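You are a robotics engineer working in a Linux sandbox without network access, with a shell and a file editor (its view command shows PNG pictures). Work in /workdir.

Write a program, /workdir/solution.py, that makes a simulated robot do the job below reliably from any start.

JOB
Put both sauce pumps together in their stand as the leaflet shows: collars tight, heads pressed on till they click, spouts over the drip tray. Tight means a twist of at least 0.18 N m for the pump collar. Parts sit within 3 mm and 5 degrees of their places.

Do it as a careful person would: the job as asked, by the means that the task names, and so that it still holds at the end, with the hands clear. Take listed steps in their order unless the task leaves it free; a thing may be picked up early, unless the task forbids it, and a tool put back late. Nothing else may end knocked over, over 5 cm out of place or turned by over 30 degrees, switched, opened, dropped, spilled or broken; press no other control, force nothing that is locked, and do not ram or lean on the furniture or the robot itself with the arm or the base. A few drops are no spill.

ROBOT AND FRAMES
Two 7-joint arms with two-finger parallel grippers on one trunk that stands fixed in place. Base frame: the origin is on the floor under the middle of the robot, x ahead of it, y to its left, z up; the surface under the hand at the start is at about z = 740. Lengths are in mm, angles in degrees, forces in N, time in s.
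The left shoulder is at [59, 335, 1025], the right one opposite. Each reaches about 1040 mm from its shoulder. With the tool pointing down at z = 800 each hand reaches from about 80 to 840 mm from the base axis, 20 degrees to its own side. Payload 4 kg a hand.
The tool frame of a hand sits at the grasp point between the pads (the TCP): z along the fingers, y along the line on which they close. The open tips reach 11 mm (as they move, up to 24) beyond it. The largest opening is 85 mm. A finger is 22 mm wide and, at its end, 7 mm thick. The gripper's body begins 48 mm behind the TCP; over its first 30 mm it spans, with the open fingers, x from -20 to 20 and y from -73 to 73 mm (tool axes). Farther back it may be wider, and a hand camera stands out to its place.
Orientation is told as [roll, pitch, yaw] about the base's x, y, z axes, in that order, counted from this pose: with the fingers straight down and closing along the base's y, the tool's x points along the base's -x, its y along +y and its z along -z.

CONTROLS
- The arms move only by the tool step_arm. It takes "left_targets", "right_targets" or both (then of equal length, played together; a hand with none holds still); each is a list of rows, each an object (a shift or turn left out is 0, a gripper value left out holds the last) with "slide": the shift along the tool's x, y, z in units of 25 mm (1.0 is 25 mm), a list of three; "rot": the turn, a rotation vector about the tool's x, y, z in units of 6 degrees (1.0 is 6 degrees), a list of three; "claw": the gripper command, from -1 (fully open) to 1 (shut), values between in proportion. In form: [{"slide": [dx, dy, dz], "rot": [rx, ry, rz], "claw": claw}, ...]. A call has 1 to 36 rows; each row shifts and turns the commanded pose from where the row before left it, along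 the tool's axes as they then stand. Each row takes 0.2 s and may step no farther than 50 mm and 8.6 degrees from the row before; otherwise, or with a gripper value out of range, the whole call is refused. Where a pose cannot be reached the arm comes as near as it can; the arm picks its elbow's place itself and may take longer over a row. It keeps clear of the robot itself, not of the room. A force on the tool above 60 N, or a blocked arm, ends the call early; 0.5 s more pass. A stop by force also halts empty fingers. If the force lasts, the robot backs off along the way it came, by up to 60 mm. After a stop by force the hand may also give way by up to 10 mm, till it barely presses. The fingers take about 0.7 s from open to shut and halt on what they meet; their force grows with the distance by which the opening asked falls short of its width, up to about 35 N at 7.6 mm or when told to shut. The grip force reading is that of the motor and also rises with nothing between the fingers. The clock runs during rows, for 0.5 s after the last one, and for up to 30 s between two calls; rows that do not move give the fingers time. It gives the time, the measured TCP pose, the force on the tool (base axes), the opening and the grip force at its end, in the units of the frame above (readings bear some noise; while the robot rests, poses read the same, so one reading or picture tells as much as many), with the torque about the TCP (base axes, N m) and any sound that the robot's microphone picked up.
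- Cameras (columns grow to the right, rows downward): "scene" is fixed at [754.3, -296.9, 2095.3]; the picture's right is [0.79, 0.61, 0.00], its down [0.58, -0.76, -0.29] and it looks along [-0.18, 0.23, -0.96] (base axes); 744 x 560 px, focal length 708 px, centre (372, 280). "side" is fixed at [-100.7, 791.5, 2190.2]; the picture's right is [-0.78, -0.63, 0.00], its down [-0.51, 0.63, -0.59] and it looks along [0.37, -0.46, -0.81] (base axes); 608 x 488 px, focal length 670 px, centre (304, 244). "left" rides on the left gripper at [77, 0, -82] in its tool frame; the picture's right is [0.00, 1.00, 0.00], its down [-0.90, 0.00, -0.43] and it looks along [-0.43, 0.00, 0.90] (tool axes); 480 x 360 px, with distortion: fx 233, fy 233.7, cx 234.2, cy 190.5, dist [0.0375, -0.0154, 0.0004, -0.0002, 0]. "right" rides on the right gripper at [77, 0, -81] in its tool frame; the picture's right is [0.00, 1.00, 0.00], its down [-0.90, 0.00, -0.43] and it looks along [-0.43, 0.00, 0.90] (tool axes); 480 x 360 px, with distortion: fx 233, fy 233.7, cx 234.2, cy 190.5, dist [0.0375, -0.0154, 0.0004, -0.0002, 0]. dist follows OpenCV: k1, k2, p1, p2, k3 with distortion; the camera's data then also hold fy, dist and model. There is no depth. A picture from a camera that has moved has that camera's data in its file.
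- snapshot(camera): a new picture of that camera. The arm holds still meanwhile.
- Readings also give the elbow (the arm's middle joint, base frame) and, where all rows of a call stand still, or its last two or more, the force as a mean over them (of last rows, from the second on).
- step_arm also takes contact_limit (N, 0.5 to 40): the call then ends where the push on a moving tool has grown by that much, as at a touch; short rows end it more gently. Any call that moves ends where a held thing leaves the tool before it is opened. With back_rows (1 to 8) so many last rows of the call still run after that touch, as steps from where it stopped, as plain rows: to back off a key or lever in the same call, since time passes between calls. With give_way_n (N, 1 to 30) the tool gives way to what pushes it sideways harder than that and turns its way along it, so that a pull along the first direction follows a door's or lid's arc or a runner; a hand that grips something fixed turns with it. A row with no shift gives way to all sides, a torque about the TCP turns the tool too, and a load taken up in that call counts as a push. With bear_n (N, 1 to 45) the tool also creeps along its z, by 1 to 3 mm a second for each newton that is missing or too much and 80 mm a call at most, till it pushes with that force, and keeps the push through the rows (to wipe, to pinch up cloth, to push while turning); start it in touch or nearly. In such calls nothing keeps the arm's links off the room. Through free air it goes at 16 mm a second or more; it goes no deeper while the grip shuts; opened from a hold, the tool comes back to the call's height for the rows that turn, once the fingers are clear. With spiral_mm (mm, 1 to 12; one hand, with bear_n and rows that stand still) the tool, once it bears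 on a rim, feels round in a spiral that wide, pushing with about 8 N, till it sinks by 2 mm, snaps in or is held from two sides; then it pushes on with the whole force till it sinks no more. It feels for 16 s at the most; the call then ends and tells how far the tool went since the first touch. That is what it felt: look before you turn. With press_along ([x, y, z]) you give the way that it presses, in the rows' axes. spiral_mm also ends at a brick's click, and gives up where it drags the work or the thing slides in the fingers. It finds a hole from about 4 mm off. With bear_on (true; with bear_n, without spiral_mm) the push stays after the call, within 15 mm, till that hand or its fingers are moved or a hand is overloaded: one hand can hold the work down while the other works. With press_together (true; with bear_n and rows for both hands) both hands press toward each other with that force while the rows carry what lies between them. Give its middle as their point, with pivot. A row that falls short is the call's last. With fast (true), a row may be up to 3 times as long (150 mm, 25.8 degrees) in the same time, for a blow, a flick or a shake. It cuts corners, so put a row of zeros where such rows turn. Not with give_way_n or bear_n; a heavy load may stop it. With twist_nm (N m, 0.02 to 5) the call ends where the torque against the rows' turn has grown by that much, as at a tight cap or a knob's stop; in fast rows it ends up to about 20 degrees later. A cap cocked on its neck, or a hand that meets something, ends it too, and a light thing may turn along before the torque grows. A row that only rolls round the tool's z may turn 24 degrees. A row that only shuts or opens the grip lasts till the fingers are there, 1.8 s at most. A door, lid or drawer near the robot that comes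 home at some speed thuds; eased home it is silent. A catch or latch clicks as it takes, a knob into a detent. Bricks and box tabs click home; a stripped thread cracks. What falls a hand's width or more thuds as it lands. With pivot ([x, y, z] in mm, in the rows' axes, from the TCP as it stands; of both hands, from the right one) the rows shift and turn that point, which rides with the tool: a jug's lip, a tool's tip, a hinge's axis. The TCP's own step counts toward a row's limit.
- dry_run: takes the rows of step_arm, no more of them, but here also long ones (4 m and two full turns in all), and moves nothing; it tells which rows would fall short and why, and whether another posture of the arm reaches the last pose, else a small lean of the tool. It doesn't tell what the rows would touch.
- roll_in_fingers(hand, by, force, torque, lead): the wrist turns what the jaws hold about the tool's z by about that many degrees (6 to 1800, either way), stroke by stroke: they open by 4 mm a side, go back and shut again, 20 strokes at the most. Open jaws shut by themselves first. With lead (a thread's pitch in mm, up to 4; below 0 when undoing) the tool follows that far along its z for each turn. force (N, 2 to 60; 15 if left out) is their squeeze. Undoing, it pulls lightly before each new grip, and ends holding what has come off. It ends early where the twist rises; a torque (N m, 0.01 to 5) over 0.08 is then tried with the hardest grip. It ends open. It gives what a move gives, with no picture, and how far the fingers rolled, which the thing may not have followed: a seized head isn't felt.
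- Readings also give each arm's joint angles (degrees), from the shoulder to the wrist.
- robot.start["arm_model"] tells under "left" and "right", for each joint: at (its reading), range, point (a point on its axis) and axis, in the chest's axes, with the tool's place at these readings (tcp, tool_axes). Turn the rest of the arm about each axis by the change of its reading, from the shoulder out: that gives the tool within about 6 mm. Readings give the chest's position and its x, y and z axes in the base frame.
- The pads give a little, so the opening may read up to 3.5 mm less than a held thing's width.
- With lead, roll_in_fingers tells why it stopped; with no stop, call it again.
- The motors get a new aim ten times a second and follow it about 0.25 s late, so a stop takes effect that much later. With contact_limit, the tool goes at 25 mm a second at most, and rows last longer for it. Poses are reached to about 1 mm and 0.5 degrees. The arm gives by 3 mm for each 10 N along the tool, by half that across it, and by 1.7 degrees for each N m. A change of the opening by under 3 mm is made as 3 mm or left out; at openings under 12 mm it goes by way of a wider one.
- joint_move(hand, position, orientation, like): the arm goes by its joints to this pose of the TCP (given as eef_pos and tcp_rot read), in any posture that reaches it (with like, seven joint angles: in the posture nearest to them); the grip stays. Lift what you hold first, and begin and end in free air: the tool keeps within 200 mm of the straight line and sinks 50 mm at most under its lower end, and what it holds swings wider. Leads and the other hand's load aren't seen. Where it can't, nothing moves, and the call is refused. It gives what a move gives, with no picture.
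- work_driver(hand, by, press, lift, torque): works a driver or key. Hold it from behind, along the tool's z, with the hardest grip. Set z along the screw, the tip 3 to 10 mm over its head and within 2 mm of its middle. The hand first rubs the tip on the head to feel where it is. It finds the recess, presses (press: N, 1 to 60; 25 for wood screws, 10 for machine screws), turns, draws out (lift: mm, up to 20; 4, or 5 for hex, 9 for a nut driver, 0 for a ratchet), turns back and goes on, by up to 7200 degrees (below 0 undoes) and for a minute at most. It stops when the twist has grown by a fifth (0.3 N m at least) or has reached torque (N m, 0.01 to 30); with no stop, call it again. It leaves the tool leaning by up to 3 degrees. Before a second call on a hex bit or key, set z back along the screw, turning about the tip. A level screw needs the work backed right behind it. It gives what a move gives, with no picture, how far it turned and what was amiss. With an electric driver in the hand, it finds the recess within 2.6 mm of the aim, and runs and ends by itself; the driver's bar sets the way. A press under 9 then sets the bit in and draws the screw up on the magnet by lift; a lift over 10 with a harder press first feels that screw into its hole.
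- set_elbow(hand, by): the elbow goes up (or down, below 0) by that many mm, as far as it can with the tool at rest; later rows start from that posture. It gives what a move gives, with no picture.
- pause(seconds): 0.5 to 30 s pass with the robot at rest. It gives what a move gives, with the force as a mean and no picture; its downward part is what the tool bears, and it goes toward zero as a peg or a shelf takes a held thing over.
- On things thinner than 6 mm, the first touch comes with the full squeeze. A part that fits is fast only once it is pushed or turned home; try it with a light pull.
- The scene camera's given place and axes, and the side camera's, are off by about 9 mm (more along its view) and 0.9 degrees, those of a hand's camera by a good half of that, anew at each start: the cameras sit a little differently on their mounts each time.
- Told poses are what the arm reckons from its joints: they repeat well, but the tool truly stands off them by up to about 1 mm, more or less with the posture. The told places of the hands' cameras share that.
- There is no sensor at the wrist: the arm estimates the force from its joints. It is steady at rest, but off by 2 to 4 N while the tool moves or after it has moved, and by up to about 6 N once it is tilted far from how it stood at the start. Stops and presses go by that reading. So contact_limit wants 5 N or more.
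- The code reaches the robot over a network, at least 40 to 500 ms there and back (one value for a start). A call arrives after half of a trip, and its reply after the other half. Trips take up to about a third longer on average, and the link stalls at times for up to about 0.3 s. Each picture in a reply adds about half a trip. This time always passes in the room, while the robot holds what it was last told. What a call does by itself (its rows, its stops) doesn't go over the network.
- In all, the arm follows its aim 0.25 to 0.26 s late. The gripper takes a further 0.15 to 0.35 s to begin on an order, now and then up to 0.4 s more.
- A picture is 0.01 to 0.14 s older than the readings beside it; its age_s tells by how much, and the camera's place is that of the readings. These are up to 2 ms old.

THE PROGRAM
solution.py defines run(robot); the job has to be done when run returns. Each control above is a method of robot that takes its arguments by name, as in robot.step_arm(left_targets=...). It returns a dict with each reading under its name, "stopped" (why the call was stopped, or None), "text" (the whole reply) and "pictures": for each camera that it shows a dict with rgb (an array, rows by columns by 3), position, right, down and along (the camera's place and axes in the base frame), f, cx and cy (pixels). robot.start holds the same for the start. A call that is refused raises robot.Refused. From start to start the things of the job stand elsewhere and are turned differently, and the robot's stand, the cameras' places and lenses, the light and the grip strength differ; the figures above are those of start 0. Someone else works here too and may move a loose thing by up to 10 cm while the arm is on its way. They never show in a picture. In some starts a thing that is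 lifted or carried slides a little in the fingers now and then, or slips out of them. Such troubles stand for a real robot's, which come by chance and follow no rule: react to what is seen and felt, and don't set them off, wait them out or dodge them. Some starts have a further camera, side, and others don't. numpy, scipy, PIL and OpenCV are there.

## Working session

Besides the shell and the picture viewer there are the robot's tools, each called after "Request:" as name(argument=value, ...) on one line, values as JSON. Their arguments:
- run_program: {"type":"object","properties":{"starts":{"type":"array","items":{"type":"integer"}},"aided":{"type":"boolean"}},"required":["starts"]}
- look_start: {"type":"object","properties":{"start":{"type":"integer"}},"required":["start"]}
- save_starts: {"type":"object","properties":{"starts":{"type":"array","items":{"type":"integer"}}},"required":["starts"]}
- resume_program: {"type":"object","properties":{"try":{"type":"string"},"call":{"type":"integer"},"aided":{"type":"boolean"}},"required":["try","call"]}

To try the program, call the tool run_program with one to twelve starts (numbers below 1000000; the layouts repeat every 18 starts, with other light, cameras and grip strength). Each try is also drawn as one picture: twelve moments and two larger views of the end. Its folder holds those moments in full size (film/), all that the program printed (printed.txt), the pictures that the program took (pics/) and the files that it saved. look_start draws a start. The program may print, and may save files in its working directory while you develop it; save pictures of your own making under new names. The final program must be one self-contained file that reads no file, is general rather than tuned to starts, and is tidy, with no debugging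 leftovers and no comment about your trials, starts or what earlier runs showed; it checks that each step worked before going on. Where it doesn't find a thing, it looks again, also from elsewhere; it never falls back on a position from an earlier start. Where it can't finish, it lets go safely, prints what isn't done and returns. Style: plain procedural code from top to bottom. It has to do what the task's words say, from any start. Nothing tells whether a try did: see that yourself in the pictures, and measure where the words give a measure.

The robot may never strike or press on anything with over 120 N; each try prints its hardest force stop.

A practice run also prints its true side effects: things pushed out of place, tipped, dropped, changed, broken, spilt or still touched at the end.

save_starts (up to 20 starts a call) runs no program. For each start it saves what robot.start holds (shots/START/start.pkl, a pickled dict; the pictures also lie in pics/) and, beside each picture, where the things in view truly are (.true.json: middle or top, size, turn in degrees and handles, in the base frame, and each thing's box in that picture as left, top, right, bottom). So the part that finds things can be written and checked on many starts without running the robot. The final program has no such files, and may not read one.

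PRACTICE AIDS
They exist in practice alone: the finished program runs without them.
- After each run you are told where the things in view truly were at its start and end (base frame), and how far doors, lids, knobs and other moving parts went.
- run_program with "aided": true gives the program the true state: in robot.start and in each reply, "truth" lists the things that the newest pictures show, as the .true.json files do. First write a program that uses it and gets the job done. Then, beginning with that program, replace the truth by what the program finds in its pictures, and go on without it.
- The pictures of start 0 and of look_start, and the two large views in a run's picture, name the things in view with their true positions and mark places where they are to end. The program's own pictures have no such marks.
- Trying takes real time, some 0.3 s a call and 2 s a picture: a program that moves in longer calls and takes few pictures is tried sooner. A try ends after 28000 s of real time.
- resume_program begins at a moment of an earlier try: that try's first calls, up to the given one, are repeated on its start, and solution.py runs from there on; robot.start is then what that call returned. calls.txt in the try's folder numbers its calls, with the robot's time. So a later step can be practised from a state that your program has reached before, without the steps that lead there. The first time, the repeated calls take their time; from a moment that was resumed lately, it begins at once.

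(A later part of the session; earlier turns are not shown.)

```bash
cd /workdir && cat src/e_find.py
```

```text
# ---------------------------------------------------------------- colours

# Each material's red against green, blue against green and brightness, as logarithms and
# relative to the wood of the table; then the spreads of the three.
PAINTS = {
    'wood': [(0, 0, 0, 0.04, 0.07, 0.4)],
    'mat': [(-0.32, 0.38, 0, 0.022, 0.022, 0.45)],
    'grey': [(-0.235, 0.335, -0.3, 0.022, 0.025, 0.9), (-0.235, 0.33, -1.7, 0.06, 0.06, 0.5)],
    'cream': [(-0.21, 0.28, 0.25, 0.025, 0.03, 0.45)],
    'red': [(1.3, 0.35, -1.9, 0.45, 0.25, 0.7), (0.3, 0.33, -0.7, 0.3, 0.07, 0.5)],
    'brown': [(0.33, -0.08, -1.5, 0.14, 0.12, 0.6), (-0.03, 0.2, -0.8, 0.1, 0.07, 0.4)],
    'blue': [(-0.75, 0.85, -0.5, 0.22, 0.2, 0.5)],
}
wood = {}       # the table's colour in each camera
backdrop = []   # views of the table with the parts left out


def balance_white(view):
    light = np.log(view['rgb'][:230:2, ::2].reshape(-1, 3) + 4.0)
    red, green, blue = light.T
    light = light[(red - green > 0.1) & (green - blue > 0.25) & (green > 3.6)]
    wood[view['hand']] = np.median(light - light[:, 1:2], 0) + np.median(light[:, 1])


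def leave_out(view, solids):
    """Marks the pixels of these solids, given by their corners in the base frame, as showing nothing."""
    free = np.ones_like(paints(view)['any'])
    for corners in apply(inv(camera(view)), solids).reshape(-1, 8, 3):
        if corners[:, 2].max() > 20:
            cv2.fillConvexPoly(free, cv2.convexHull(np.int32(project(view, corners) / 2)), 0)
    return dict(view, paints={name: free * share for name, share in paints(view).items()})


def paints(view):
    """For each material, how likely each pixel shows it (at half size); 'any' is 0 where the hand is in the way."""
    if 'paints' not in view:
        light = np.log(cv2.pyrDown(view['rgb'].astype(np.float32)) + 4) - wood[view['hand']]
        tint = light @ np.array([[1, 0, 0], [-1, -1, 1], [0, 1, 0]])
        likely = {name: sum((1 + (((tint - row[:3]) / row[3:]) ** 2).sum(2) / 4) ** -4 / np.prod(row[3:]) for row in rows)
                  for name, rows in PAINTS.items()}
        share = {name: (p / sum(likely.values())).astype(np.float32) for name, p in likely.items()}
        share.update(any=np.ones_like(share['red']), ground=share['wood'] + share['mat'],
                     pale=share['grey'] + share['cream'] + 0.4 * share['brown'])
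        share['any'][:3] = 0
        view['paints'] = {name: share[name] * share['any'] for name in ('any', 'ground', 'mat', 'red', 'brown', 'blue', 'pale')}
        view.update(leave_out(view, apply(view['tool'], view['fingers']['corners'])))
    return view['paints']


def paint_share(views, paint, points, shifts):
    """For each shift and point, the share of the views that show this material there."""
    found, seen = np.zeros((len(shifts), len(points)), np.float32), 0.2
    for view in views:
        pixels = shifted_pixels(view, points, shifts) / 2
        found = found + sample(paints(view)[paint], pixels)
        seen = seen + sample(paints(view)['any'], pixels)
    return found / seen


# ---------------------------------------------------------------- finding things

# Each kind's material, the turn about its z that changes nothing, and the ways it can lie (turns about x and y).
KINDS = {
    'stand': ('pale', 360, [(0, 0)]),
    'left mat': ('mat', 360, [(0, 0)]),
    'right mat': ('mat', 360, [(0, 0)]),
    'strawberry jar': ('red', 180, [(0, 0), (90, 0), (0, 90), (180, 0)]),
    'chocolate jar': ('brown', 180, [(0, 0), (90, 0), (0, 90), (180, 0)]),
    'tray': ('pale', 180, [(0, 0), (90, 0), (180, 0)]),
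    'lid': ('pale', 180, [(0, 0), (180, 0)]),
    'head': ('pale', 360, [(0, 0), (180, 0), (0, 76), (0, -76)]),
    'barrel': ('pale', 0, [(0, 0), (87, 0), (180, 0)]),
    'collar': ('pale', 0, [(0, 0), (90, 0), (180, 0)]),
    'plunger': ('pale', 0, [(0, 0), (84, 0)]),
    'ball': ('blue', 0, [(0, 0)]),
}
FLAT = ('stand', 'left mat', 'right mat')
things = []     # all that has been found, the stand first; a part that is in its place has 'placed'
BLURS = (1.5, 1.5, 1, 1, 0.7, 0.7)
FLUSH = (2, 2, 0.05, 0.02, 0.02, 2)     # the slack of a thing whose height is known and that stands straight
CELL, CORNER, FAR_CORNER = 5.0, np.array([180, -570, TABLE + 5]), (870, 540)    # the grid over the table
FARTHEST = 805  # how far ahead the hand cameras see the table well


def resting(kind, rest):
    """The pose of a thing that lies in this way with its middle over the origin."""
    thing = body(kind, turn(X, rest[0]) @ turn(Y, rest[1]))
    return shift(*-middle(thing)[:2], -bulk(thing)[:, 2].min()) @ thing['T']


def surroundings(thing):
    """Points within a thing, and points just beside it as seen from above."""
    inside = apply(thing['T'], SHAPE[thing['kind']]['inside'])
    points = np.vstack([bulk(thing)[::3] + 11 * turn(Z, a)[:3, 0] for a in range(0, 360, 45)])
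    points = points[cKDTree(bulk(thing)[:, :2]).query(points[:, :2])[0] > 8]
    return inside, spread(points)


def guesses(kind, rest, volume, count):
    """The poses at which the form of a kind best fills a volume of its material."""
    found = []
    margin = 44
    padded = np.pad(volume, ((0, 0), (margin, margin), (margin, margin)))
    layers, rows, columns = volume.shape
    pose = resting(kind, rest)
    inside, beside = surroundings(body(kind, pose))
    period = KINDS[kind][1] if rest[0] % 180 == rest[1] == 0 else 360
    radius = min(norm(inside[:, :2], axis=1).max(), 110)
    yaws = np.linspace(0, period, 1 + int(np.radians(period) * radius / 7), endpoint=False)
    for yaw in range(-10, 11, 2) if 'mat' in kind else yaws:
        score = np.zeros((rows, columns), np.float32)
        for points, weight in ((inside, 1 / 60), (beside, -0.6 / 60)):
            cells = np.rint(apply(turn(Z, yaw), points) / CELL).astype(int) + [margin, margin, 0]
            score += weight * sum(padded[min(k, layers - 1), i:i + rows, j:j + columns] for i, j, k in cells)
        for i, j in np.argwhere((score >= cv2.dilate(score, np.ones((5, 5)))) & (score > max(0.15, 0.4 * score.max()))):
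            found.append((score[i, j], shift(*CORNER + CELL * np.array([i, j, 0])) @ turn(Z, yaw) @ pose))
    kept, forms = [], []
    for _, pose in sorted(found, key=lambda f: -f[0])[:30 * count]:
        form = apply(pose, SHAPE[kind]['inside'])
        if len(kept) < count and all(norm(form - other, axis=1).mean() > 13 for other in forms):
            kept.append(body(kind, pose))
            forms.append(form)
    return kept


def showing(views, thing, most=4):
    """The views that show the thing best."""
    points = apply(thing['T'], SHAPE[thing['kind']]['inside'])
    shares = [sample(paints(v)['any'], shifted_pixels(v, points, np.zeros((1, 3))) / 2).mean() for v in views]
    worth = [share / norm(camera(v)[:3, 3] - points.mean(0)) for share, v in zip(shares, views)]
    return [views[i] for i in np.argsort(worth)[::-1][:most] if shares[i] > 0.3]


def colour_match(thing, views):
    inside, beside = (paint_share(views, KINDS[thing['kind']][0], p, np.zeros((1, 3))).mean() for p in surroundings(thing))
    return inside - 0.5 * beside


def loose(some):
    return [t for t in some if not t.get('placed') and t['kind'] not in FLAT]


def overlap(thing, others):
    """Whether the thing would lie within one of the others or within the table."""
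    points = apply(thing['T'], SHAPE[thing['kind']]['inside'])
    return points[:, 2].min() < TABLE - 4 or any(
        (clearance(SHAPE[o['kind']], apply(inv(o['T']), points)) < 0).mean() > (0.12 if loose([o]) else 0.35) for o in others)


def turned(thing, rotation):
    """The thing turned about its middle by a rotation vector of the base frame; a ball always counts as upright."""
    spin = turn(rotation, thing['kind'] != 'ball')
    return body(thing['kind'], shift(*middle(thing)) @ spin @ shift(*-middle(thing)) @ thing['T'])


def on_table(T):
    return frame(unit(T[:3, 0] * [1, 1, 0]), Z, (T[0, 3], T[1, 3], TABLE))


def ground(points, margin=0):
    """The height of the table, or of a mat or the stand's base on it that is taken as wider by margin, under each of the points."""
    heights = np.full(len(points), TABLE)
    for thing in things:
        if thing['kind'] in FLAT:
            half = SHAPE[thing['kind']]['half'][0]
            heights[(abs(apply(inv(thing['T']), points)[:, :2]) < half[:2] + margin).all(1)] = TABLE + 2 * half[2]
    return heights


def would_topple(thing, others):
    """Whether the thing's middle lies beside all the points at which something bears it; a head's weight isn't in its middle."""
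    points = bulk(thing)
    gaps = np.min([points[:, 2] - ground(points, 4)] + [clearance(SHAPE[o['kind']], apply(inv(o['T']), points)) for o in others], 0)
    feet = cv2.convexHull(np.float32(points[gaps < max(gaps.min(), 0) + 2.2, :2]))
    return thing['kind'] != 'head' and cv2.pointPolygonTest(feet, middle(thing)[:2], True) < -6


def fit_loose(thing, views, slack, others):
    """Fits a loose thing. Where it can, it rests on the table or a mat, and level unless it lies across a mat's edge."""
    kind, support = thing['kind'], fit(thing, views, BLURS, slack, others)
    up = thing['T'][2, :3]
    level = turned(thing, np.degrees(np.cross(thing['T'][:3, :3] @ np.rint(up), Z)))
    heights, under = bulk(level)[:, 2] - bulk(level)[:, 2].min(), ground(bulk(level))
    base = under.min() if kind == 'head' else ground(middle(level)[None])
    flat = (abs(up).max() if KINDS[kind][1] == 180 else abs(up[2])) > (0.97 if kind == 'tray' else 0.99)
    flat = flat and (base + heights + 1 > under).all()
    rested = level if flat and kind != 'ball' else body(kind, thing['T'])
    feet, doubt = (middle(rested)[None] - 7 * Z, 7) if kind == 'ball' else (bulk(rested), 3)
    height = min((min(feet[:, 2] - ground(feet, margin)) for margin in (0, -doubt, doubt)), key=abs)
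    ray = middle(rested) - camera(views[0])[:3, 3]
    if abs(height) < 9:
        rested['T'] = shift(*-height * ray / ray[2]) @ rested['T']
        resting_support = fit(rested, views, BLURS[1:], FLUSH if flat else (2, 2, 0.1, 1, 1, 2), others)
        if resting_support > support - 0.15:
            thing.update(rested)
            return resting_support
    return support - 0.1


def neighbours(thing, reach):
    return [t for t in things if t is not thing and norm(middle(t) - middle(thing)) < reach]


def settle(tries, views, reach=9):
    """Of rough poses of a thing, the one that the views bear out best after a fit."""
    shifts = lattice(np.linspace(-reach, reach, 11), np.linspace(-reach, reach, 11), (-5, 0, 5))
    ranked = []
    for thing in tries:
        scores = edge_scores(thing, showing(views, thing), shifts)
        ranked.append((scores.max(), body(thing['kind'], shift(*shifts[scores.argmax()]) @ thing['T'])))
    best = dict(score=0, edges=0)
    for _, thing in sorted(ranked, key=lambda r: -r[0])[:4]:
        seen_in, near = showing(views, thing), neighbours(thing, 150)
        if not seen_in:
            continue
        if thing['kind'] in FLAT:
            support = fit(thing, seen_in, BLURS, (4, 4, 0.3, 0.05, 0.05, 4), near, on_table(thing['T']))
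        else:
            support = fit_loose(thing, seen_in, (4, 4, 4, 4, 4, 4), near) - 0.25 * would_topple(thing, near)
        before = paint_share(backdrop, KINDS[thing['kind']][0], surroundings(thing)[0], np.zeros((1, 3))).mean()
        before *= np.clip(edge_scores(thing, showing(backdrop, thing), np.zeros((1, 3)), near)[0] / 0.25, 0, 1)
        enough = min(thing['edges'] / (40 if thing['kind'] == 'ball' else 120), 1)
        thing['score'] = 0 if overlap(thing, near) else enough * (support + 0.3 * colour_match(thing, seen_in) - 0.5 * before)
        best = max(best, thing, key=lambda t: t['score'])
    return best


def wobbles(thing, size):
    """The thing turned both ways and, unless it always lies flat, tilted to six sides."""
    if thing['kind'] in FLAT:
        return [turned(thing, a * Z) for a in np.linspace(-size, size, 10) / 3]
    return [turned(thing, size * axis) for axis in [turn(Z, a)[:3, 0] for a in range(0, 360, 60)] + [Z / 2, -Z / 2]]


def polish(best, views):
    for _ in range(3):
        better = settle(wobbles(best, 7), views, 6) if best['score'] else best
        if better['score'] < best['score'] + 0.03:
            break
        best = better
    return best


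def disc(size):
    return cv2.getStructuringElement(cv2.MORPH_ELLIPSE, (size, size))


def paint_volume(views, paint, layers=22):
    """The share of a material in a grid over the table: layers, then x, then y."""
    rows, columns = (np.arange(a, b, CELL) for a, b in zip(CORNER, FAR_CORNER))
    shifts = lattice(CORNER[2] + CELL * np.arange(layers), rows, [0])[:, [1, 2, 0]]
    return paint_share(views, paint, lattice([0], columns, [0]), shifts).reshape(layers, len(rows), -1)


def footprints(shape_of_map):
    """A map of the table with 1 where a known part stands, or the stand as long as there is no backdrop."""
    covered = np.zeros(shape_of_map, np.uint8)
    for other in things:
        if other['kind'] not in FLAT[0 if backdrop else 1:]:
            cv2.fillConvexPoly(covered, cv2.convexHull(np.int32(np.rint((bulk(other) - CORNER)[:, 1::-1] / CELL))), 1)
    return covered


def table_edges(views):
    """The grid cells of the table's near, right and left edges."""
    bare = paint_volume(views, 'ground', 1)[0] > 0.6
    near = np.argmax(bare.mean(1) > 0.4)
    across = np.flatnonzero(np.convolve(bare[near:near + 80].mean(0) > 0.4, np.ones(7), 'same') > 3.5)
    return near, across[0], across[-1]


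def clutter_map(views):
    """Where something big that is no part of the job stands on the table."""
    bare = np.max([paint_volume([v], 'ground', 1)[0] for v in views], 0) > 0.5
    covered = np.uint8(~bare & (cv2.dilate(footprints(bare.shape), disc(5)) == 0))
    return covered & cv2.dilate(cv2.morphologyEx(covered, cv2.MORPH_OPEN, disc(19)), disc(11))


def worth(thing, belief=1):
    """How much speaks for a find; belief (up to 1) tells how likely it is to lie otherwise than upright."""
    return thing['score'] and max(thing['score'] - 0.45, 0.001) * thing['edges'] ** 0.5 * (1 if thing['T'][2, 2] > 0.7 else belief)


def search(kind, volume, views, belief):
    """The best find of a kind in a volume of its material."""
    volume = volume * (1 - footprints(volume.shape[1:]))
    if 'mat' in kind:
        volume *= SIDE[kind.split()[0]] * np.arange(CORNER[1], FAR_CORNER[1], CELL) > 0
    upright, *fallen = KINDS[kind][2]
    tries = guesses(kind, upright, volume, 6 if kind in FLAT else 40)
    best = settle(tries, views)
    if best['score'] < 0.8 and kind != 'ball':
        tilted = [t for thing in tries[:8] for t in wobbles(thing, 22 if kind == 'collar' else 13)]
        best = max(best, settle(tilted, views), key=lambda t: worth(t, belief))
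    best = polish(best, views)
    for rest in fallen:
        if best['score'] - 0.45 < 0.6 * belief:
            best = max(best, polish(settle(guesses(kind, rest, volume, 10), views), views), key=lambda t: worth(t, belief))
    return best


def edge_density(view):
    density = cv2.GaussianBlur(cv2.pyrDown(norm(view['lines'], axis=2)), (0, 0), 2)
    return dict(view, paints=dict(paints(view), edges=density * paints(view)['any']))


def unexplained(view):
    """The view without the edges of the known things."""
    unknown = np.ones(view['rgb'].shape[:2], np.uint8)
    for thing in things:
        for pixel in visible_edges(view, thing, neighbours(thing, 200))[1]:
            cv2.circle(unknown, np.rint(pixel).astype(int), 2, 0, -1)
    return dict(view, lines=view['lines'] * unknown[..., None], unknown=unknown)


def suspects(views, count):
    """The places with the most edges that are new and belong to no known thing."""
    now, before = (paint_volume([edge_density(v) for v in some], 'edges') for some in (map(unexplained, views), backdrop))
    new = cv2.GaussianBlur((now - before).clip(0).max(0), (0, 0), 3) * room['open']
    peaks = np.argwhere((new >= cv2.dilate(new, disc(21))) & (new > 0))
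    return [CORNER + CELL * np.r_[peak, 0] for peak in sorted(peaks, key=lambda peak: -new[tuple(peak)])[:count]]


def attitudes(kind):
    """Poses over the origin in which a part may lie or lean."""
    period, rests = KINDS[kind][1:]
    leans = [np.add(rest, lean) for rest in rests for lean in ((0, 0), (20, 0), (-20, 0), (0, 20), (0, -20))]
    for rest in leans if period else lattice(range(0, 181 * (kind != 'ball') + 1, 15), [0]):
        straight = rest[0] % 180 == rest[1] == 0
        for yaw in range(0, (period or 1) if straight else 360, 12):
            yield turn(Z, yaw) @ resting(kind, rest)


def evidence(thing):
    return thing['score'] and (thing['score'] - 0.35) * thing['edges']


def comb(kind, place, views, tries):
    """The best find of a kind round a place, by its edges alone; tries are poses that are already thought of."""
    views = [unexplained(v) for v in views]
    blurred = [dict(v, lines=cv2.GaussianBlur(v['lines'], (0, 0), 2), unknown=1 + v['unknown'])
               for v in showing(views, body(kind, shift(*place)), 3)]
    on_stand = clearance(SHAPE['stand'], apply(inv(things[0]['T']), place[None]))[0] < 30
    shifts = lattice(range(-44, 45, 4), range(-44, 45, 4), (1, 9) + (45, 90) * int(on_stand))
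    ranked = []
    for pose in attitudes(kind):
        thing = body(kind, shift(*place[:2], TABLE) @ pose)
        scores = edge_scores(thing, blurred, shifts, most=50)
        ranked.append((scores.max(), body(kind, shift(*shifts[scores.argmax()]) @ thing['T'])))
    more = [thing for _, thing in sorted(ranked, key=lambda r: -r[0])[:60] if not overlap(thing, neighbours(thing, 150))]
    best = polish(max((settle(some, views, 6) for some in (tries, more[:8], more[8:16], more[16:24])), key=evidence), views)
    flipped = [turned(best, 180 * axis) for axis in best['T'][:3, :2].T] if best['score'] else []
    return max(best, polish(settle(flipped, views), views), key=evidence)
```

```bash
cd /workdir && cat src/f_plan.py
```

```text
# ---------------------------------------------------------------- room to move

held = {}       # while something is carried: the grip, the part and how it sits in the tool frame
misses = []     # the tool poses at which a grip has failed
hand_models = {}
OPENING = 13    # how much wider than a part the fingers open


def hand_model(width, spare=0):
    """The hand as it closes on something this wide, with its pads short of that by spare."""
    key = round(width), spare
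    if key not in hand_models:
        hand_models[key] = shape(gripper(key[0] + spare, min(key[0] + OPENING, 85)), 1000)
    return hand_models[key]


def gap_to(model, T, points):
    """The least distance between a hand at this pose and any of the points, up to 25."""
    local = apply(inv(T), points)
    local = local[(local[:, 2] < 50) & (abs(local[:, 1]) < 100) & (abs(local[:, 0] - 22) < 103)]
    return min(clearance(model, local).min(), 25) if len(local) else 25


def gap_to_room(model, T):
    return min(gap_to(model, T, room['clutter']), apply(T, model['corners'])[:, 1].min() - room['wall'])


def gap(model, T, points):
    """The least distance between a hand and the points, the room, the table and what lies flat on it."""
    corners = apply(T, model['corners'])
    flat = [clearance(SHAPE[t['kind']], apply(inv(t['T']), corners)).min() for t in things if t['kind'] in FLAT]
    return min([gap_to(model, T, points), gap_to_room(model, T), corners[:, 2].min() - TABLE] + flat)


def obstacles(near, *but):
    """Points of the things round a place, and of the rims of the flat ones close to it."""
    points = np.vstack([bulk(t) for t in things if all(t is not other for other in but)])
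    rims = np.vstack([apply(t['T'], p) for t in things if t['kind'] in FLAT for p, _ in SHAPE[t['kind']]['creases'][:4]])
    return np.vstack([points[(points[:, 2] > TABLE + 11) & (norm(points[:, :2] - near[:2], axis=1) < 380)],
                      rims[norm(rims - near, axis=1) < 110]])


def travel_level():
    return max([TABLE + 115] + [bulk(t)[:, 2].max() for t in things if t is not held.get('part')]) + 18


def raised(T, points, level):
    """Each pose lifted till all of these points of the tool frame lie over the level."""
    T = T.copy()
    T[..., 2, 3] = np.maximum(T[..., 2, 3], level - (T[..., 2, :3] @ points.T).min(-1))
    return T


def route(hand, start, goal, model, points, roll=None):
    """Up from the start, over all things and clear of the room, and down to the goal."""
    level = travel_level()
    first, last = raised(start, points, level), raised(goal, points, level)
    way = [first]
    for T in sweep(hand, first, last, roll)[:-1]:
        T = raised(T, points, level)
        for _ in range(12):
            if min(gap_to_room(model, T) - 12, apply(T, points)[:, 1].min() - room['wall'] - 12) > 0:
                break
            T = shift(*10 * unit((np.array([420, 0, 0]) - T[:3, 3]) * [1, 1, 0])) @ T
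        way.append(T)
    return way + [last, goal]


def carried(hand):
    """The hand as it is now, and its outermost points together with those of its load."""
    if held.get('hand') != hand:
        model = hand_model(reading[hand + '_width'] - OPENING)
        return model, model['corners']
    model = hand_model(reading[hand + '_width'])
    return model, np.vstack([model['corners'], apply(held['sits'], SHAPE[held['part']['kind']]['bulk'])])


def travel(hand, goal, tries=4):
    """The elbow strays as the hand turns; the right arm, which has the wall beside it, goes in legs to set it back."""
    way = route(hand, aim[hand], goal, *carried(hand), SIDE[hand] * reading[hand + '_joint angles'][6])
    turning = sum(norm(motion(inv(a) @ b)[3:] * [2.5, 2.5, 1]) for a, b in zip(way, way[1:]))
    for leg in np.array_split(way, 1 + int(turning / 110) * (hand == 'right')):
        stopped = move(hand, *leg)
        keep_elbow_up(hand)
        if stopped:
            break
    if stopped and 'left the tool' not in stopped:
        if not tries:
            raise GiveUp('the %s arm was stopped on its way' % hand)
        move(hand, shift(*unit(np.array([420, 0, 1200]) - aim[hand][:3, 3]) * 50) @ aim[hand])
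        travel(hand, goal, tries - 1)


def camera_over(x, y, z, yaw, lean):
    """The tool pose that brings the camera to a point; with a lean of 25 it looks straight down."""
    return shift(x, y, z) @ turn(Z, yaw) @ turn(Y, lean) @ DOWN @ shift(-77, 0, 82)


def park(hand):
    T = camera_over(410, 340 * SIDE[hand], 1110, 180, 0)
    if norm(T - aim[hand]) > 10:
        travel(hand, T)


def take_turn(hand):
    """Clears the table for this hand."""
    park(OTHER[hand])


# ---------------------------------------------------------------- grips

STANDOFF = 55   # how far back along the fingers a grip begins
MEETING_STANDOFF = 90   # the same where one hand takes a part from the other


def grips(kind, point, width, yaws, tilts, depths, extra=0, axis=np.eye(4)):
    """Ways to hold a part, each with the tool's pose in the part's frame.

    The pads touch at the point, where the part is this wide, one of the depths behind the fingertips.
    The hand is tilted off the z of axis by an angle between the two tilts, and turned about it by one of the yaws.
    """
    found = []
    for yaw, tilt, depth in itertools.product(yaws, range(-165, 181, 15), depths):
        T = shift(*point) @ axis @ turn(Z, yaw) @ turn(Y, tilt) @ DOWN @ shift(z=depth - fingertip(width))
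        if tilts[0] <= abs(tilt) <= tilts[1] and gap_to(hand_model(width, 4), T, SHAPE[kind]['bulk']) > 1.2:
            found.append(dict(T=T, width=width, point=np.array(point, float),
                              price=min(angle(abs(T[:3, 2]), Z) / 20, 3) + depths[0] - depth + extra))
    return found


# The grips with which a part is set into its place, and further ones for taking it up when it has fallen over.
JAR_GRIPS = grips('strawberry jar', (0, 0, 67), 54, [90], (0, 60), [12]) + \
    grips('strawberry jar', (0, 0, 67), 74, [0], (0, 60), [12], 2)
GRIPS = {
    'strawberry jar': JAR_GRIPS,
    'chocolate jar': JAR_GRIPS,
    'lid': grips('lid', (0, 0, 19), 32, range(0, 180, 15), (0, 30), [8, 5]),
    'barrel': grips('barrel', (0, 0, 89), 29.5, [0], (0, 75), [8, 5]),
    'ball': [g for x in (0, 5, -5, 8, -8) for g in grips('ball', (x, 0, 0), 14, [0], (0, 0), [4.5, 3], abs(x) / 3)],
    'plunger': grips('plunger', (0, 0, 83), 11, [0], (0, 90), [10, 6]),
    'collar': grips('collar', (0, 0, 17), 42, [0], (0, 60), [9, 6]),
    'head': grips('head', (0, 0, 24), 33.5, range(0, 360, 15), (0, 45), [11, 7]),
    'tray': grips('tray', (64, 0, 16.5), 41, [0, 180], (45, 60), [4]) +
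    [g for x in (0, 45) for g in grips('tray', (x, 0, 12), 41, [0], (0, 15), [6])],
}
ANY, ACROSS, LENGTHWISE = (0, 180), (45, 135), turn(X, 90)
JAR_RESCUES = [g for side in (-1, 0, 1) for x, y, width, yaw in ((0, 25, 54, 90), (15, 0, 74, 0)) for z in (12, 66)
               for g in grips('strawberry jar', (side * x, side * y, z), width, [yaw], (45, 180), [12], 1)]
RESCUES = {
    'strawberry jar': JAR_RESCUES,
    'chocolate jar': JAR_RESCUES,
    'lid': [g for y in (0, 24, -24) for g in grips('lid', (0, y, 7), 58, [90], (135, 180), [6], abs(y) / 8)] +
    grips('lid', (0, 0, 7), 78, [0], (135, 180), [6], 3) + grips('lid', (0, 0, 2), 47, [90], (180, 180), [2.5], 4),
    'barrel': [g for z in (12, 28, 44, 60, 72) for g in grips('barrel', (0, 0, z), 22, [0], (45, 180), [7, 3], abs(z - 44) / 16 + 1)],
    'ball': [],
    'plunger': [g for z in (20, 36, 48, 80, 88) for g in grips('plunger', (0, 0, z), 11.5, [0], ACROSS, [5, 2.5], 2)] +
    grips('plunger', (0, 0, 7), 12.8, [0], (60, 180), [5], 4),
    'collar': grips('collar', (0, 0, 9), 42, [0], (120, 180), [9]) + grips('collar', (0, 0, 13), 42, [0], (75, 105), [6], 2) +
    grips('collar', (0, 0, 13.3), 26.6, [0], (0, 0), [-3], 3, LENGTHWISE),
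    'head': grips('head', (0, 0, 7), 23.4, range(0, 360, 30), (75, 180), [6]) +
    [g for y in (-35, -60) for g in grips('head', (0, y, 16), 7.6, range(0, 360, 20), (90, 90), [5], 2, LENGTHWISE)] +
    grips('head', (0, 0, 13.1), 26.3, [0], ANY, [2], 3, LENGTHWISE),
    'tray': [g for x in (20, 50) for g in grips('tray', (x, 0, 6), 41, [0], (135, 180), [6], x / 25)] +
    [g for x in (-45, 0, 45) for g in grips('tray', (x, 0, 8.5), 17, [0], ANY, [-6], 2, LENGTHWISE) if abs(g['T'][1, 2]) > 0.8],
}


def symmetries(kind):
    """The turns that leave a part as it is."""
    step, tilts = (8, (0, -15, 15, -30, 30)) if kind == 'ball' else (KINDS[kind][1] or 15, (0,))
    return np.array([turn(Z, a) @ turn(Y, tilt) for a in range(0, 360, step) for tilt in tilts])


def holds(part, pose, choices, seated=False, without=None):
    """For each of the numbered grips, the ways to hold the part at this pose, on the table or in its place.

    Each way has the tool's pose, the poses in which the hand comes and goes over all things, empty and loaded,
    and the poses close to things that it passes. They are sorted by their strain.
    """
    found, level, kind = {}, travel_level(), part['kind']
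    turns, centre = symmetries(kind), middle(body(kind, pose))
    points = obstacles(centre, part, without)
    for number, grip in choices.items():
        hand, model, T = grip['hand'], hand_model(grip['width']), pose @ turns @ grip['T']
        barred = T[:, 2, 2] > 0.1 if seated else (T[:, 2, 2] > -0.4) | (SIDE[hand] * T[:, 1, 3] < -130)
        if barred.all():
            continue
        load = np.vstack([model['corners'], apply(inv(grip['T']), SHAPE[kind]['corners'])])
        back, waiting = T @ shift(z=-STANDOFF), T.copy()
        close = [T, shift(z=45) @ T]
        if seated:
            waiting[:, :3, 3] -= 45 * pose[:3, 1] if kind == 'tray' else 40 * unit(T[:, :3, 0] * [1, 1, 0])
            close = [T] + [shift(z=z) @ P for P in (back, waiting) for z in (15, 60, 105) if kind == 'tray']
        clear = [raised(back, model['corners'], level), raised(waiting, load, level), raised(T, load, level)]
        cost = strain(hand, np.array([T, back] + clear)).max(0) + 2 * (1 + T[:, 2, 2]) + grip['price'] / 2
        cost += 2 * sum((norm(T[:, :3, 3] - miss[:3, 3], axis=1) < 20) & (abs(T[:, :3, 1] @ miss[:3, 1]) > 0.9) for miss in misses)
        cost += ((abs(wrist_roll(hand, T) - wrist_roll(hand, clear[0])) - 25).clip(0) / 15) ** 2
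        cost[barred] = np.inf
        ways = [dict(strain=cost[i], kind=kind, grip=grip, model=model, points=points, pose=pose @ turns[i], symmetry=turns[i],
                     tool=T[i], empty=clear[0][i], loaded=clear[1][i], close=[P[i] for P in close], clear=[P[i] for P in clear])
                for i in np.argsort(cost) if cost[i] < np.inf]
        if ways:
            found[number] = ways
    return found


def crowding(way):
    """The price of how near the hand comes to things on this way."""
    least = 25
    for T in way['close']:
        least = min(least, gap(way['model'], T, way['points']))
        if least < room['least gap']:
            return np.inf
    least = min([least] + [gap_to_room(way['model'], T) - 4 for T in way['clear']])
    return np.inf if least < room['least gap'] else 12 * np.exp(-least / 3)


def cheapest(ways):
    best = dict(price=np.inf)
    for way in ways:
        if way['strain'] >= best['price'] - 0.3:
            break
        if 'price' not in way:
            way['price'] = way['strain'] + crowding(way)
        best = min(best, way, key=lambda w: w['price'])
    return best


def joined(part, starts, ends, count):
    """The cheapest plans that take a part from one pose to another with one grip."""
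    plans = []
    for least, choice in sorted((starts[c][0]['strain'] + ends[c][0]['strain'], c) for c in starts if c in ends):
        if len(plans) >= count and least >= plans[count - 1]['price']:
            break
        start = cheapest(starts[choice])
        end = cheapest(ends[choice]) if start['price'] < np.inf else start
        if end['price'] < np.inf:
            plans.append(dict(price=start['price'] + end['price'], part=part, start=start, end=end))
            plans.sort(key=lambda plan: plan['price'])
    return plans


def feasible(plan):
    """Asks the robot whether the arm can go the whole way of a plan."""
    a, b = plan['start'], plan['end']
    hand = a['grip']['hand']
    take_turn(hand)
    there = sweep(hand, aim[hand], a['empty'], SIDE[hand] * reading[hand + '_joint angles'][6])
    across = sweep(hand, a['loaded'], b['loaded'])
    return in_reach(hand, there[::1 + len(there) // 12] + [a['empty'], a['tool'], a['loaded']] +
                    across[::1 + len(across) // 12] + [b['loaded'], b['tool'], b['empty']])


def free_places(part, rest=(0, 0), apart=25):
    """Poses in which the part would lie in this way, level and apart from all else, in no particular order."""
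    kind = part['kind']
    standing = np.vstack([bulk(t) for t in things if t is not part])
    standing = cKDTree(np.vstack([standing[standing[:, 2] > TABLE + 12], bulk(things[0]), room['clutter']])[:, :2])
    lying = resting(kind, rest) @ shift(z=2 * (kind == 'ball'))
    for x, y, yaw in np.random.default_rng(0).permutation(lattice(range(340, 661, 40), range(-340, 341, 40), range(0, 360, 20))):
        pose = shift(x, y, TABLE) @ turn(Z, yaw) @ lying
        points = apply(pose, SHAPE[kind]['inside'])
        if points[:, 0].min() > room['near'] + 15 and standing.query(points[:, :2])[0].min() > apart:
            under = ground(np.vstack([points + offset for offset in lattice((-7, 7), (-7, 7), [0])]))
            if np.ptp(under) == 0:
                yield shift(z=under[0] - TABLE) @ pose


def numbered(choices):
    return dict(enumerate(dict(grip, hand=hand) for grip in choices for hand in HANDS))


def takings(part, without=None):
    """The ways to take a part up as it lies."""
    return holds(part, part['T'], numbered(GRIPS[part['kind']] + RESCUES[part['kind']]), without=without)


def usable(options):
    """The grips that have a free way."""
    return {number: ways[0]['grip'] for number, ways in options.items() if cheapest(ways)['price'] < np.inf}


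def detours(part, starts, ends):
    """Plans that stand a part where it can be taken anew for the goal."""
    takes, gives = {n: grip for n, grip in usable(starts).items() if grip['T'][2, 2] < -0.4}, usable(ends)
    plans = []
    for pose in itertools.islice(free_places(part), 400 * bool(takes and gives)):
        first = joined(part, starts, holds(part, pose, takes), 1)
        second = joined(part, holds(part, pose, gives), ends, 1) if first else []
        plans += [dict(first[0], price=first[0]['price'] + plan['price'], detour=True) for plan in second[:1]]
        if len(plans) > 20:
            break
    return plans


def clearings(part, starts, ends=None):
    """Plans that only move a part to where it has more room."""
    takes, plans = usable(starts), []
    for rest in KINDS[part['kind']][2] * bool(takes):
        for pose in itertools.islice(free_places(part, rest, 40), 60):
            plans += [dict(plan, detour=True, clearing=True) for plan in joined(part, starts, holds(part, pose, takes), 1)[:1]]
        if plans:
            break
    return plans


def unblockings(part, starts, ends):
    """Plans that move a neighbour without which the part could be taken."""
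    for other in loose(neighbours(part, 150)):
        plans = clearings(other, takings(other)) if usable(takings(part, other)) else []
        if plans:
            return plans
    return []


def meeting(start):
    """The best pose in the air at which the other hand can take a part that is held in this way, and its grip."""
    giver, kind = start['grip']['hand'], start['kind']
    poses = np.array([pose_with_roll(giver, np.array([540, 60, 1050]), unit(np.array([x, -SIDE[giver], z])), roll)
                      for x, z, roll in lattice((-0.3, 0, 0.3, 0.7), (-0.7, -0.3, 0, 0.2), range(-135, 136, 15))])
    own, choices = strain(giver, poses), []
    for grip, symmetry in itertools.product(GRIPS[kind], symmetries(kind)[::1 if KINDS[kind][1] else 2]):
        across = inv(start['grip']['T']) @ symmetry @ grip['T']
        if across[2, 2] < 0.4 and grip['price'] < 2.5:
            taking = np.array([poses @ across, poses @ across @ shift(z=-MEETING_STANDOFF)])
            cost = own + strain(OTHER[giver], taking).max(0) + grip['price'] + 2 * (1 + across[2, 2])
            choices.append((np.where(SIDE[giver] * taking[0, :, 1, 2] > 0.2, cost, np.inf), grip, symmetry, across))
    for cost, grip, symmetry, across in sorted(choices, key=lambda choice: choice[0].min()):
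        model = hand_model(grip['width'])
        if cost.min() < np.inf and gap_to(start['model'], inv(across), model['bulk']) > 5:
            for i in np.argsort(cost)[:12]:
                both = (start['model'], poses[i]), (model, poses[i] @ across @ shift(z=-MEETING_STANDOFF))
                if all(gap_to_room(m, T) > 15 and apply(T, m['corners'])[:, 2].min() > TABLE + 190 for m, T in both):
                    return dict(price=cost[i], symmetry=symmetry, grip=dict(grip, hand=OTHER[giver]),
                                tool=poses[i], loaded=poses[i], empty=poses[i])
    return dict(price=np.inf)


def handovers(part, starts, ends):
    """Plans that turn a part over by passing it to the other hand."""
    plans = []
    for start in sorted((cheapest(ways) for ways in starts.values()), key=lambda way: way['price'])[:25]:
        end = meeting(start) if start['price'] < np.inf and len(plans) < 5 else dict(price=np.inf)
        if end['price'] < np.inf:
            plans.append(dict(price=start['price'] + end['price'], part=part, start=start, end=end, handover=True))
    return plans


def make_plan(parts, goal, least_gap):
    """The best way to bring one of the parts to the goal; else to where it can be taken anew; else to make room for it."""
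    room['least gap'] = least_gap
    options = [(part, takings(part), holds(part, goal, numbered(GRIPS[part['kind']]), True)) for part in parts]
    for planner in (lambda *option: joined(*option, 8), detours, handovers, clearings, unblockings):
        for plan in sorted([plan for option in options for plan in planner(*option)], key=lambda plan: plan['price'])[:30]:
            if feasible(plan):
                return plan
    return None
```

```bash
cd /workdir && sed -n 1,340p src/g_job.py
```

```text
# ---------------------------------------------------------------- looking

STEPS = ('jar', 'lid', 'barrel', 'ball', 'plunger', 'collar', 'head')      # for each pump; the tray comes last
NEEDED = ['left mat', 'right mat', 'strawberry jar', 'chocolate jar', 'tray'] + \
         [kind for kind in ('lid', 'head', 'collar', 'barrel', 'plunger', 'ball') for _ in range(2)]
pumps = [dict(sauce='strawberry'), dict(sauce='chocolate')]     # each gains the parts that are in their places
dropped = []    # the parts that have fallen from the fingers
put_off = []    # missing parts that are not needed yet and may lie hidden under others
alarms = []     # where a part has seemed gone; one that is found at such a place again was only hard to see


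def look(hand):
    if held.get('hand') == hand:
        held['part']['T'] = tool(hand) @ held['sits']
    view = make_view(robot.snapshot(camera=hand)['pictures'][hand], hand, tool(hand), reading[hand + '_width'])
    if hand not in wood:
        balance_white(view)
    return view


def look_from(hand, T):
    travel(hand, raised(T, carried(hand)[1], travel_level()))
    return look(hand)


def forget(thing):
    things[:] = [t for t in things if t is not thing]


def find_stand(hand):
    for x, z in ((540, 1100), (440, 1100), (620, 1080)):
        view = look_from(hand, camera_over(x, 10 * SIDE[hand], z, 180, 20))
        tries = guesses('stand', (0, 0), paint_volume([view], 'pale', 10), 8)
        support, T = max([spot(body('stand', on_table(t['T'])), view) for t in tries] + [(0, None)], key=lambda s: s[0])
        if support > 0.5:
            ray = T[:3, 3] - camera(view)[:3, 3]
            return dict(body('stand', on_table(shift(*ray * (TABLE - T[2, 3]) / ray[2]) @ T)), placed=True)
    raise GiveUp('the stand was not found')


def calibrate_cameras():
    """Finds the stand and, on it, how the hand cameras sit on their mounts."""
    take_turn('left')
    stand = find_stand('left')
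    things.append(stand)
    views = []
    for hand in HANDS:
        take_turn(hand)
        s = SIDE[hand]
        views.append(look_from(hand, camera_over(540, 10 * s, 1100, 180, 20)))
        for roll, z in ((-110 * s, 930), (0, 900), (110 * s, 930)):
            views.append(look_from(hand, pose_with_roll(hand, np.r_[stand['T'][:2, 3], z], -Z, roll) @ shift(-20)))
    for view in views:
        view['support'], T = spot(stand, view)
        view['own'] = inv(camera(view)) @ stand['T'] @ inv(T) @ camera(view)
    views = [v for v in views if v['support'] > 0.45]
    if any(sum(v['hand'] == hand for v in views) < 2 for hand in HANDS):
        raise GiveUp('the stand was not seen well enough to set the cameras')
    calibrate(views, stand)
    stand['T'] = on_table(stand['T'])
    aim.update({hand: bias[hand] @ aim[hand] for hand in HANDS})
    return stand


def survey(hand, again):
    """Pictures of this hand's side of the table; each time again from somewhat other places."""
    take_turn(hand)
    set_fingers(hand, 85)
    s = SIDE[hand]
    dx, dy = [(0, 0), (-45, -50), (35, -30)][again % 3]
    return [look_from(hand, camera_over(x + dx, (y + dy) * s, z, yaw, lean)) for x, y, z, yaw, lean in (
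        (520, 30, 1080, 180, 20), (600, 170, 1040, 180, 25), (600, 320, 1040, 180, 25), (580, 300, 1040, -90 * s, 22),
        (420, 300, 1040, -90 * s, 22), (340, 250, 1040, 180, 10), (430, 160, 1040, 180, 18))]


def map_room(views):
    """Notes the wall at the table's right edge and what else stands on the table."""
    near, right, left = table_edges(views)
    top = np.zeros_like(paint_volume(views[:1], 'any', 1)[0], np.uint8)
    top[near + 3:, right + 3:left - 2] = 1
    clutter = clutter_map(views)
    room['near'], room['wall'] = CORNER[0] + CELL * near, CORNER[1] + CELL * right - 6
    room['open'] = cv2.dilate(top, disc(15)) * (1 - clutter * top)
    room['open'][int((FARTHEST - CORNER[0]) / CELL):] = 0
    inward = CELL * cv2.distanceTransform(clutter * top, cv2.DIST_L2, 3)[::2, ::2]
    room['clutter'] = np.array([CORNER + [2 * CELL * i, 2 * CELL * j, z] for i, j in np.argwhere((inward > 0) & (inward < 90))
                                for z in 30 + 4 * inward[i, j] - np.array([0, 15, 30])]).reshape(-1, 3)


def refit(thing, views, reach=5, but=None):
    """Fits a thing near where it is thought to be. False if the views show that place without it, None if they hide it."""
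    views = showing(views, thing)
    near = [t for t in neighbours(thing, 260) if t is not but]
    seen = sum(len(visible_edges(v, thing, near)[0]) for v in views)
    if seen < 12 or seen < 0.3 * sum(len(visible_edges(v, thing)[0]) for v in views) and not thing.get('placed'):
        return None
    shifts = lattice(np.linspace(-reach, reach, 11), np.linspace(-reach, reach, 11), [0])
    scores = edge_scores(thing, views, shifts, near) - 0.05 * norm(shifts, axis=1) / reach
    found = body(thing['kind'], shift(*shifts[scores.argmax()]) @ thing['T'])
    if thing.get('placed'):
        support = fit(found, views, BLURS, FLUSH, near, thing['T'])
    else:
        support = fit_loose(found, views, (2, 2, 1.5, 2, 2, 2), near)
    thing['score'] = support + 0.3 * colour_match(found, views)
    if thing['score'] < (0.33 if thing.get('placed') or thing['kind'] == 'plunger' else 0.42):
        return False
    thing['T'] = found['T']
    return True


def wrong_way_up(part, views):
    """Whether the views show the other end than was thought of a dropped part whose ends are alike in outline; corrects that."""
    name = part['kind'].split()[-1]
    least = {'jar': 0.2, 'collar': 0.33, 'tray': 0.13}.get(name)
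    if part['kind'] not in dropped or not least or abs(part['T'][2, 2]) < 0.8:
        return False
    turned_over = part['T'] @ shift(z=SHAPE[part['kind']]['bulk'][:, 2].max()) @ turn(X, 180)
    top = body('top of ' + name, max(part['T'], turned_over, key=lambda T: T[2, 2]))
    if (fit(top, views, [0.7], FLUSH) > least) == (part['T'][2, 2] > 0) or top['edges'] < 15:
        return False
    part['T'] = turned_over
    return True


def follow_stand(hand, view):
    """Tells whether the stand has been moved, and if so notes the new place of it and of all that is in it."""
    stand, seen, here = things[0], dict(things[0]), aim[hand]
    if refit(seen, [view], 2, but=stand) is None or seen['score'] > 0.73:
        return False
    free = OTHER[hand] if held else hand
    take_turn(free)
    views = [look_from(free, camera_over(np.clip(stand['T'][0, 3] + dx, 400, 600), stand['T'][1, 3], 1080, 180, 20)) for dx in (-30, 40)]
    take_turn(hand)
    travel(hand, here)
    shifts = lattice(range(-111, 112, 3), range(-111, 112, 3), [0])
    tries = [body('stand', stand['T'] @ turn(Z, yaw)) for yaw in range(-20, 21, 2)]
    scores = np.array([edge_scores(t, views, shifts, most=150) for t in tries])
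    i, j = np.unravel_index(scores.argmax(), scores.shape)
    found = body('stand', shift(*shifts[j]) @ tries[i]['T'])
    if fit(found, views, (2,) + BLURS, FLUSH) < 0.4 or norm(motion(inv(stand['T']) @ found['T'])) < 4:
        return False
    change = found['T'] @ inv(stand['T'])
    for thing in things:
        if thing.get('placed'):
            thing['T'] = change @ thing['T']
    return True


def missing():
    kinds = list(NEEDED)
    for thing in things[1:]:
        kinds.remove(thing['kind'])
    return kinds


def find(kind, views, volumes):
    """The best find of a kind by its colour; volumes keeps what has been worked out from these views."""
    paint = KINDS[kind][0]
    if paint not in volumes:
        volumes[paint] = (paint_volume(views, paint) - paint_volume(backdrop, paint)).clip(0) * room['open']
    return search(kind, volumes[paint], views, 0.9 if dropped else 0.6)


def first_survey():
    """Maps the table and finds the parts, from further places too while some are missing."""
    views = []
    for again, least in enumerate((0.57, 0.5, 0.45)):
        if missing():
            views += survey('right', again) + survey('left', again)
            map_room(views)
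            volumes = {}
            for kind in missing():
                found = find(kind, views, volumes)
                if found['score'] > least:
                    things.append(found)
            map_room(views)
    if missing():
        raise GiveUp('not found: ' + ', '.join(missing()))
    parts = np.vstack([apply(t['T'], SHAPE[t['kind']]['corners']) for t in things if t['kind'] not in FLAT])
    for view in views[:14]:
        view = leave_out(view, parts)
        backdrop.append(dict(view, lines=view['lines'] * cv2.resize(view['paints']['any'], view['rgb'].shape[1::-1])[..., None]))


def examine(kind, place, views, tries, least):
    """Looks at a place from close by and from three sides, and adds the part of this kind that is there."""
    hand = 'left' if place[1] > 0 else 'right'
    take_turn(hand)
    set_fingers(hand, 85)
    over = np.r_[np.clip(place[:2], (330, -380), (660, 380)), travel_level() + 25]
    poses = [pose_with_roll(hand, over, -Z, roll) @ shift(-20) for roll in (-100, 0, 100)]
    views += [look_from(hand, T) for T in poses if gap_to_room(hand_model(72), T) > 15]
    found = comb(kind, place, views, tries)
    if found['score'] > least and evidence(found) > 15 and middle(found)[0] < FARTHEST:
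        wrong_way_up(found, showing(views, found))
        things.append(found)


def look_for(kind, hand, rounds):
    """Looks over the table, this hand's side first, and closely at doubtful places, till no part of this kind is missing."""
    for again, least in enumerate((0.5, 0.46, 0.42)[:rounds]):
        views = []
        for side in (hand, OTHER[hand]):
            if kind in missing():
                views += survey(side, again)
                for thing in loose(things):
                    if refit(thing, views) is False:
                        forget(thing)
                found = find(kind, views, {})
                if found['score'] > 0.62 and (kind == 'ball' or not dropped):
                    things.append(found)
                elif found['score'] > 0.3:
                    examine(kind, middle(found), views, [found], least)
        for place in suspects(views, 3 * (rounds > 1)):
            if kind in missing():
                examine(kind, place, views, [], least)


# ---------------------------------------------------------------- handling

def let_go(hand, width, back=STANDOFF):
    if held.get('hand') == hand:
        held.clear()
    set_fingers(hand, min(width + OPENING, 85))
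    move(hand, aim[hand] @ shift(z=-back))


def holding():
    return reading[held['hand'] + '_width'] > 3.5


def grasp(part, grip):
    """Goes onto a part along the fingers and shuts them; tells whether it is in the hand."""
    hand, target = grip['hand'], part['T'] @ grip['T']
    move(hand, target @ shift(z=-30), target, contact_limit=7)
    if norm(tool(hand)[:3, 3] - target[:3, 3]) < 3 and abs(set_fingers(hand, 0) - grip['width']) < 3.5:
        held.update(grip, part=part, sits=inv(tool(hand)) @ part['T'])
        held['sits'][1, 3] -= apply(held['sits'], grip['point'])[1]
        return True
    misses.append(target)
    let_go(hand, grip['width'])
    return False


def pick(part, way):
    """Takes a part after two last looks; whatever has moved meanwhile is forgotten. Tells whether it is in the hand."""
    grip = way['grip']
    hand, part['T'] = grip['hand'], way['pose']
    take_turn(hand)
    set_fingers(hand, min(grip['width'] + OPENING, 85))
    travel(hand, way['empty'])
    views = []
    for nearer in (False, True):
        if nearer:
            move(hand, part['T'] @ grip['T'] @ shift(z=-STANDOFF + 15))
        views.append(look(hand))
        gone = [t for t in [part] + loose(neighbours(part, 130)) if refit(t if t is part else dict(t), views[-1:], but=t) is False
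                and all(norm(middle(t) - place) > 4 for place in alarms)]
        for thing in gone:
            alarms.append(middle(thing))
            forget(thing)
        if gone:
            return False
    refit(part, views, reach=1)
    if wrong_way_up(part, views):
        return False
    if not grasp(part, grip):
        forget(part)
        return False
    move(hand, shift(z=30) @ aim[hand], step=15)
    return True


def fit_in_hand(view):
    """Measures how the part sits in the fingers; the farther it seems to have slid, the clearer that has to show."""
    part, T = held['part'], view['tool']
    touch = T @ shift(*apply(held['sits'], held['point']))
    shifts = lattice(np.arange(-8, 8.1), [0], np.arange(-8, 13))
    slid = []
    for tilt in (0, -4, 4, -8, 8, -14, 14, -22, 22, -32, 32) if part['kind'] != 'ball' else (0,):
        swung = body(part['kind'], touch @ turn(Y, tilt) @ inv(touch) @ T @ held['sits'])
        doubts = 0.01 * norm(shifts, axis=1) + 0.003 * abs(tilt)
        scores = edge_scores(swung, [view], shifts @ T[:3, :3].T, most=120) - doubts
        i = scores.argmax()
        slid.append((scores[i], shift(*T[:3, :3] @ shifts[i]) @ swung['T'], 0.02 + 0.6 * doubts[i] + 0.15 * (part['kind'] == 'tray')))
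    tries = [(T @ held['sits'], (0.6, 0.3, 0.3, 0.5, 1, 2), 0)]
    tries += [(pose, (1, 0.3, 1, 0.5, 2, 2), doubt) for _, pose, doubt in sorted(slid, key=lambda s: -s[0])[:4]]
    usual = len(visible_edges(view, part)[0])
    best = dict(score=0.25)
    for pose, slack, doubt in tries:
        found = body(part['kind'], pose)
        support = fit(found, [view], (2, 2, 1.5, 1.5, 1, 1, 1), slack, about=touch)
        found['score'] = 0.25 + (support - 0.25) * min(found['edges'] / max(usual, 1), 1) - doubt
        best = max(best, found, key=lambda t: t['score'])
    part['score'] = best['score']
    if 'T' in best:
        part['T'], held['sits'] = best['T'], inv(T) @ best['T']


def way_from_here(pose, seated=False):
    """The cheapest way to bring the part to a pose with the grip that the hand now has on it."""
    grip = dict(held, T=inv(held['sits']))
    return cheapest(holds(held['part'], pose, {0: grip}, seated).get(0, []))


def put_down(way=None):
    """Lays the part in the hand down and lets go: the given way, else on a free place, else where it came from."""
    hand, part = held['hand'], held['part']
    if holding() and not way:
        ways = [way_from_here(pose) for pose in itertools.islice(free_places(part), 60)]
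        way = min(ways + [dict(part['taken'], price=1000)], key=lambda way: way['price'])
    if holding():
        travel(hand, way['loaded'])
    if holding():
        fit_in_hand(look(hand))
        T = way['pose'] @ inv(held['sits'])
        move(hand, shift(z=40) @ T)
        for _ in range(3):
            if holding() and tool(hand)[2, 3] > T[2, 3] + 6:
                move(hand, shift(z=-6) @ T, step=20, contact_limit=6)
    if holding():
        part['T'] = way['pose']
    else:
        dropped.append(part['kind'])
        forget(part)
    let_go(hand, held['width'])


def hand_over(way):
    """Passes the part to the other hand, if that gets hold of it."""
    giver, width, part, grip = held['hand'], held['width'], held['part'], way['grip']
    travel(giver, way['tool'])
    if holding():
        fit_in_hand(look(giver))
        part['T'] = part['T'] @ way['symmetry']
        set_fingers(grip['hand'], min(grip['width'] + OPENING, 85))
        travel(grip['hand'], part['T'] @ grip['T'] @ shift(z=-MEETING_STANDOFF))
    if holding() and grasp(part, grip):
        let_go(giver, width, MEETING_STANDOFF)
```

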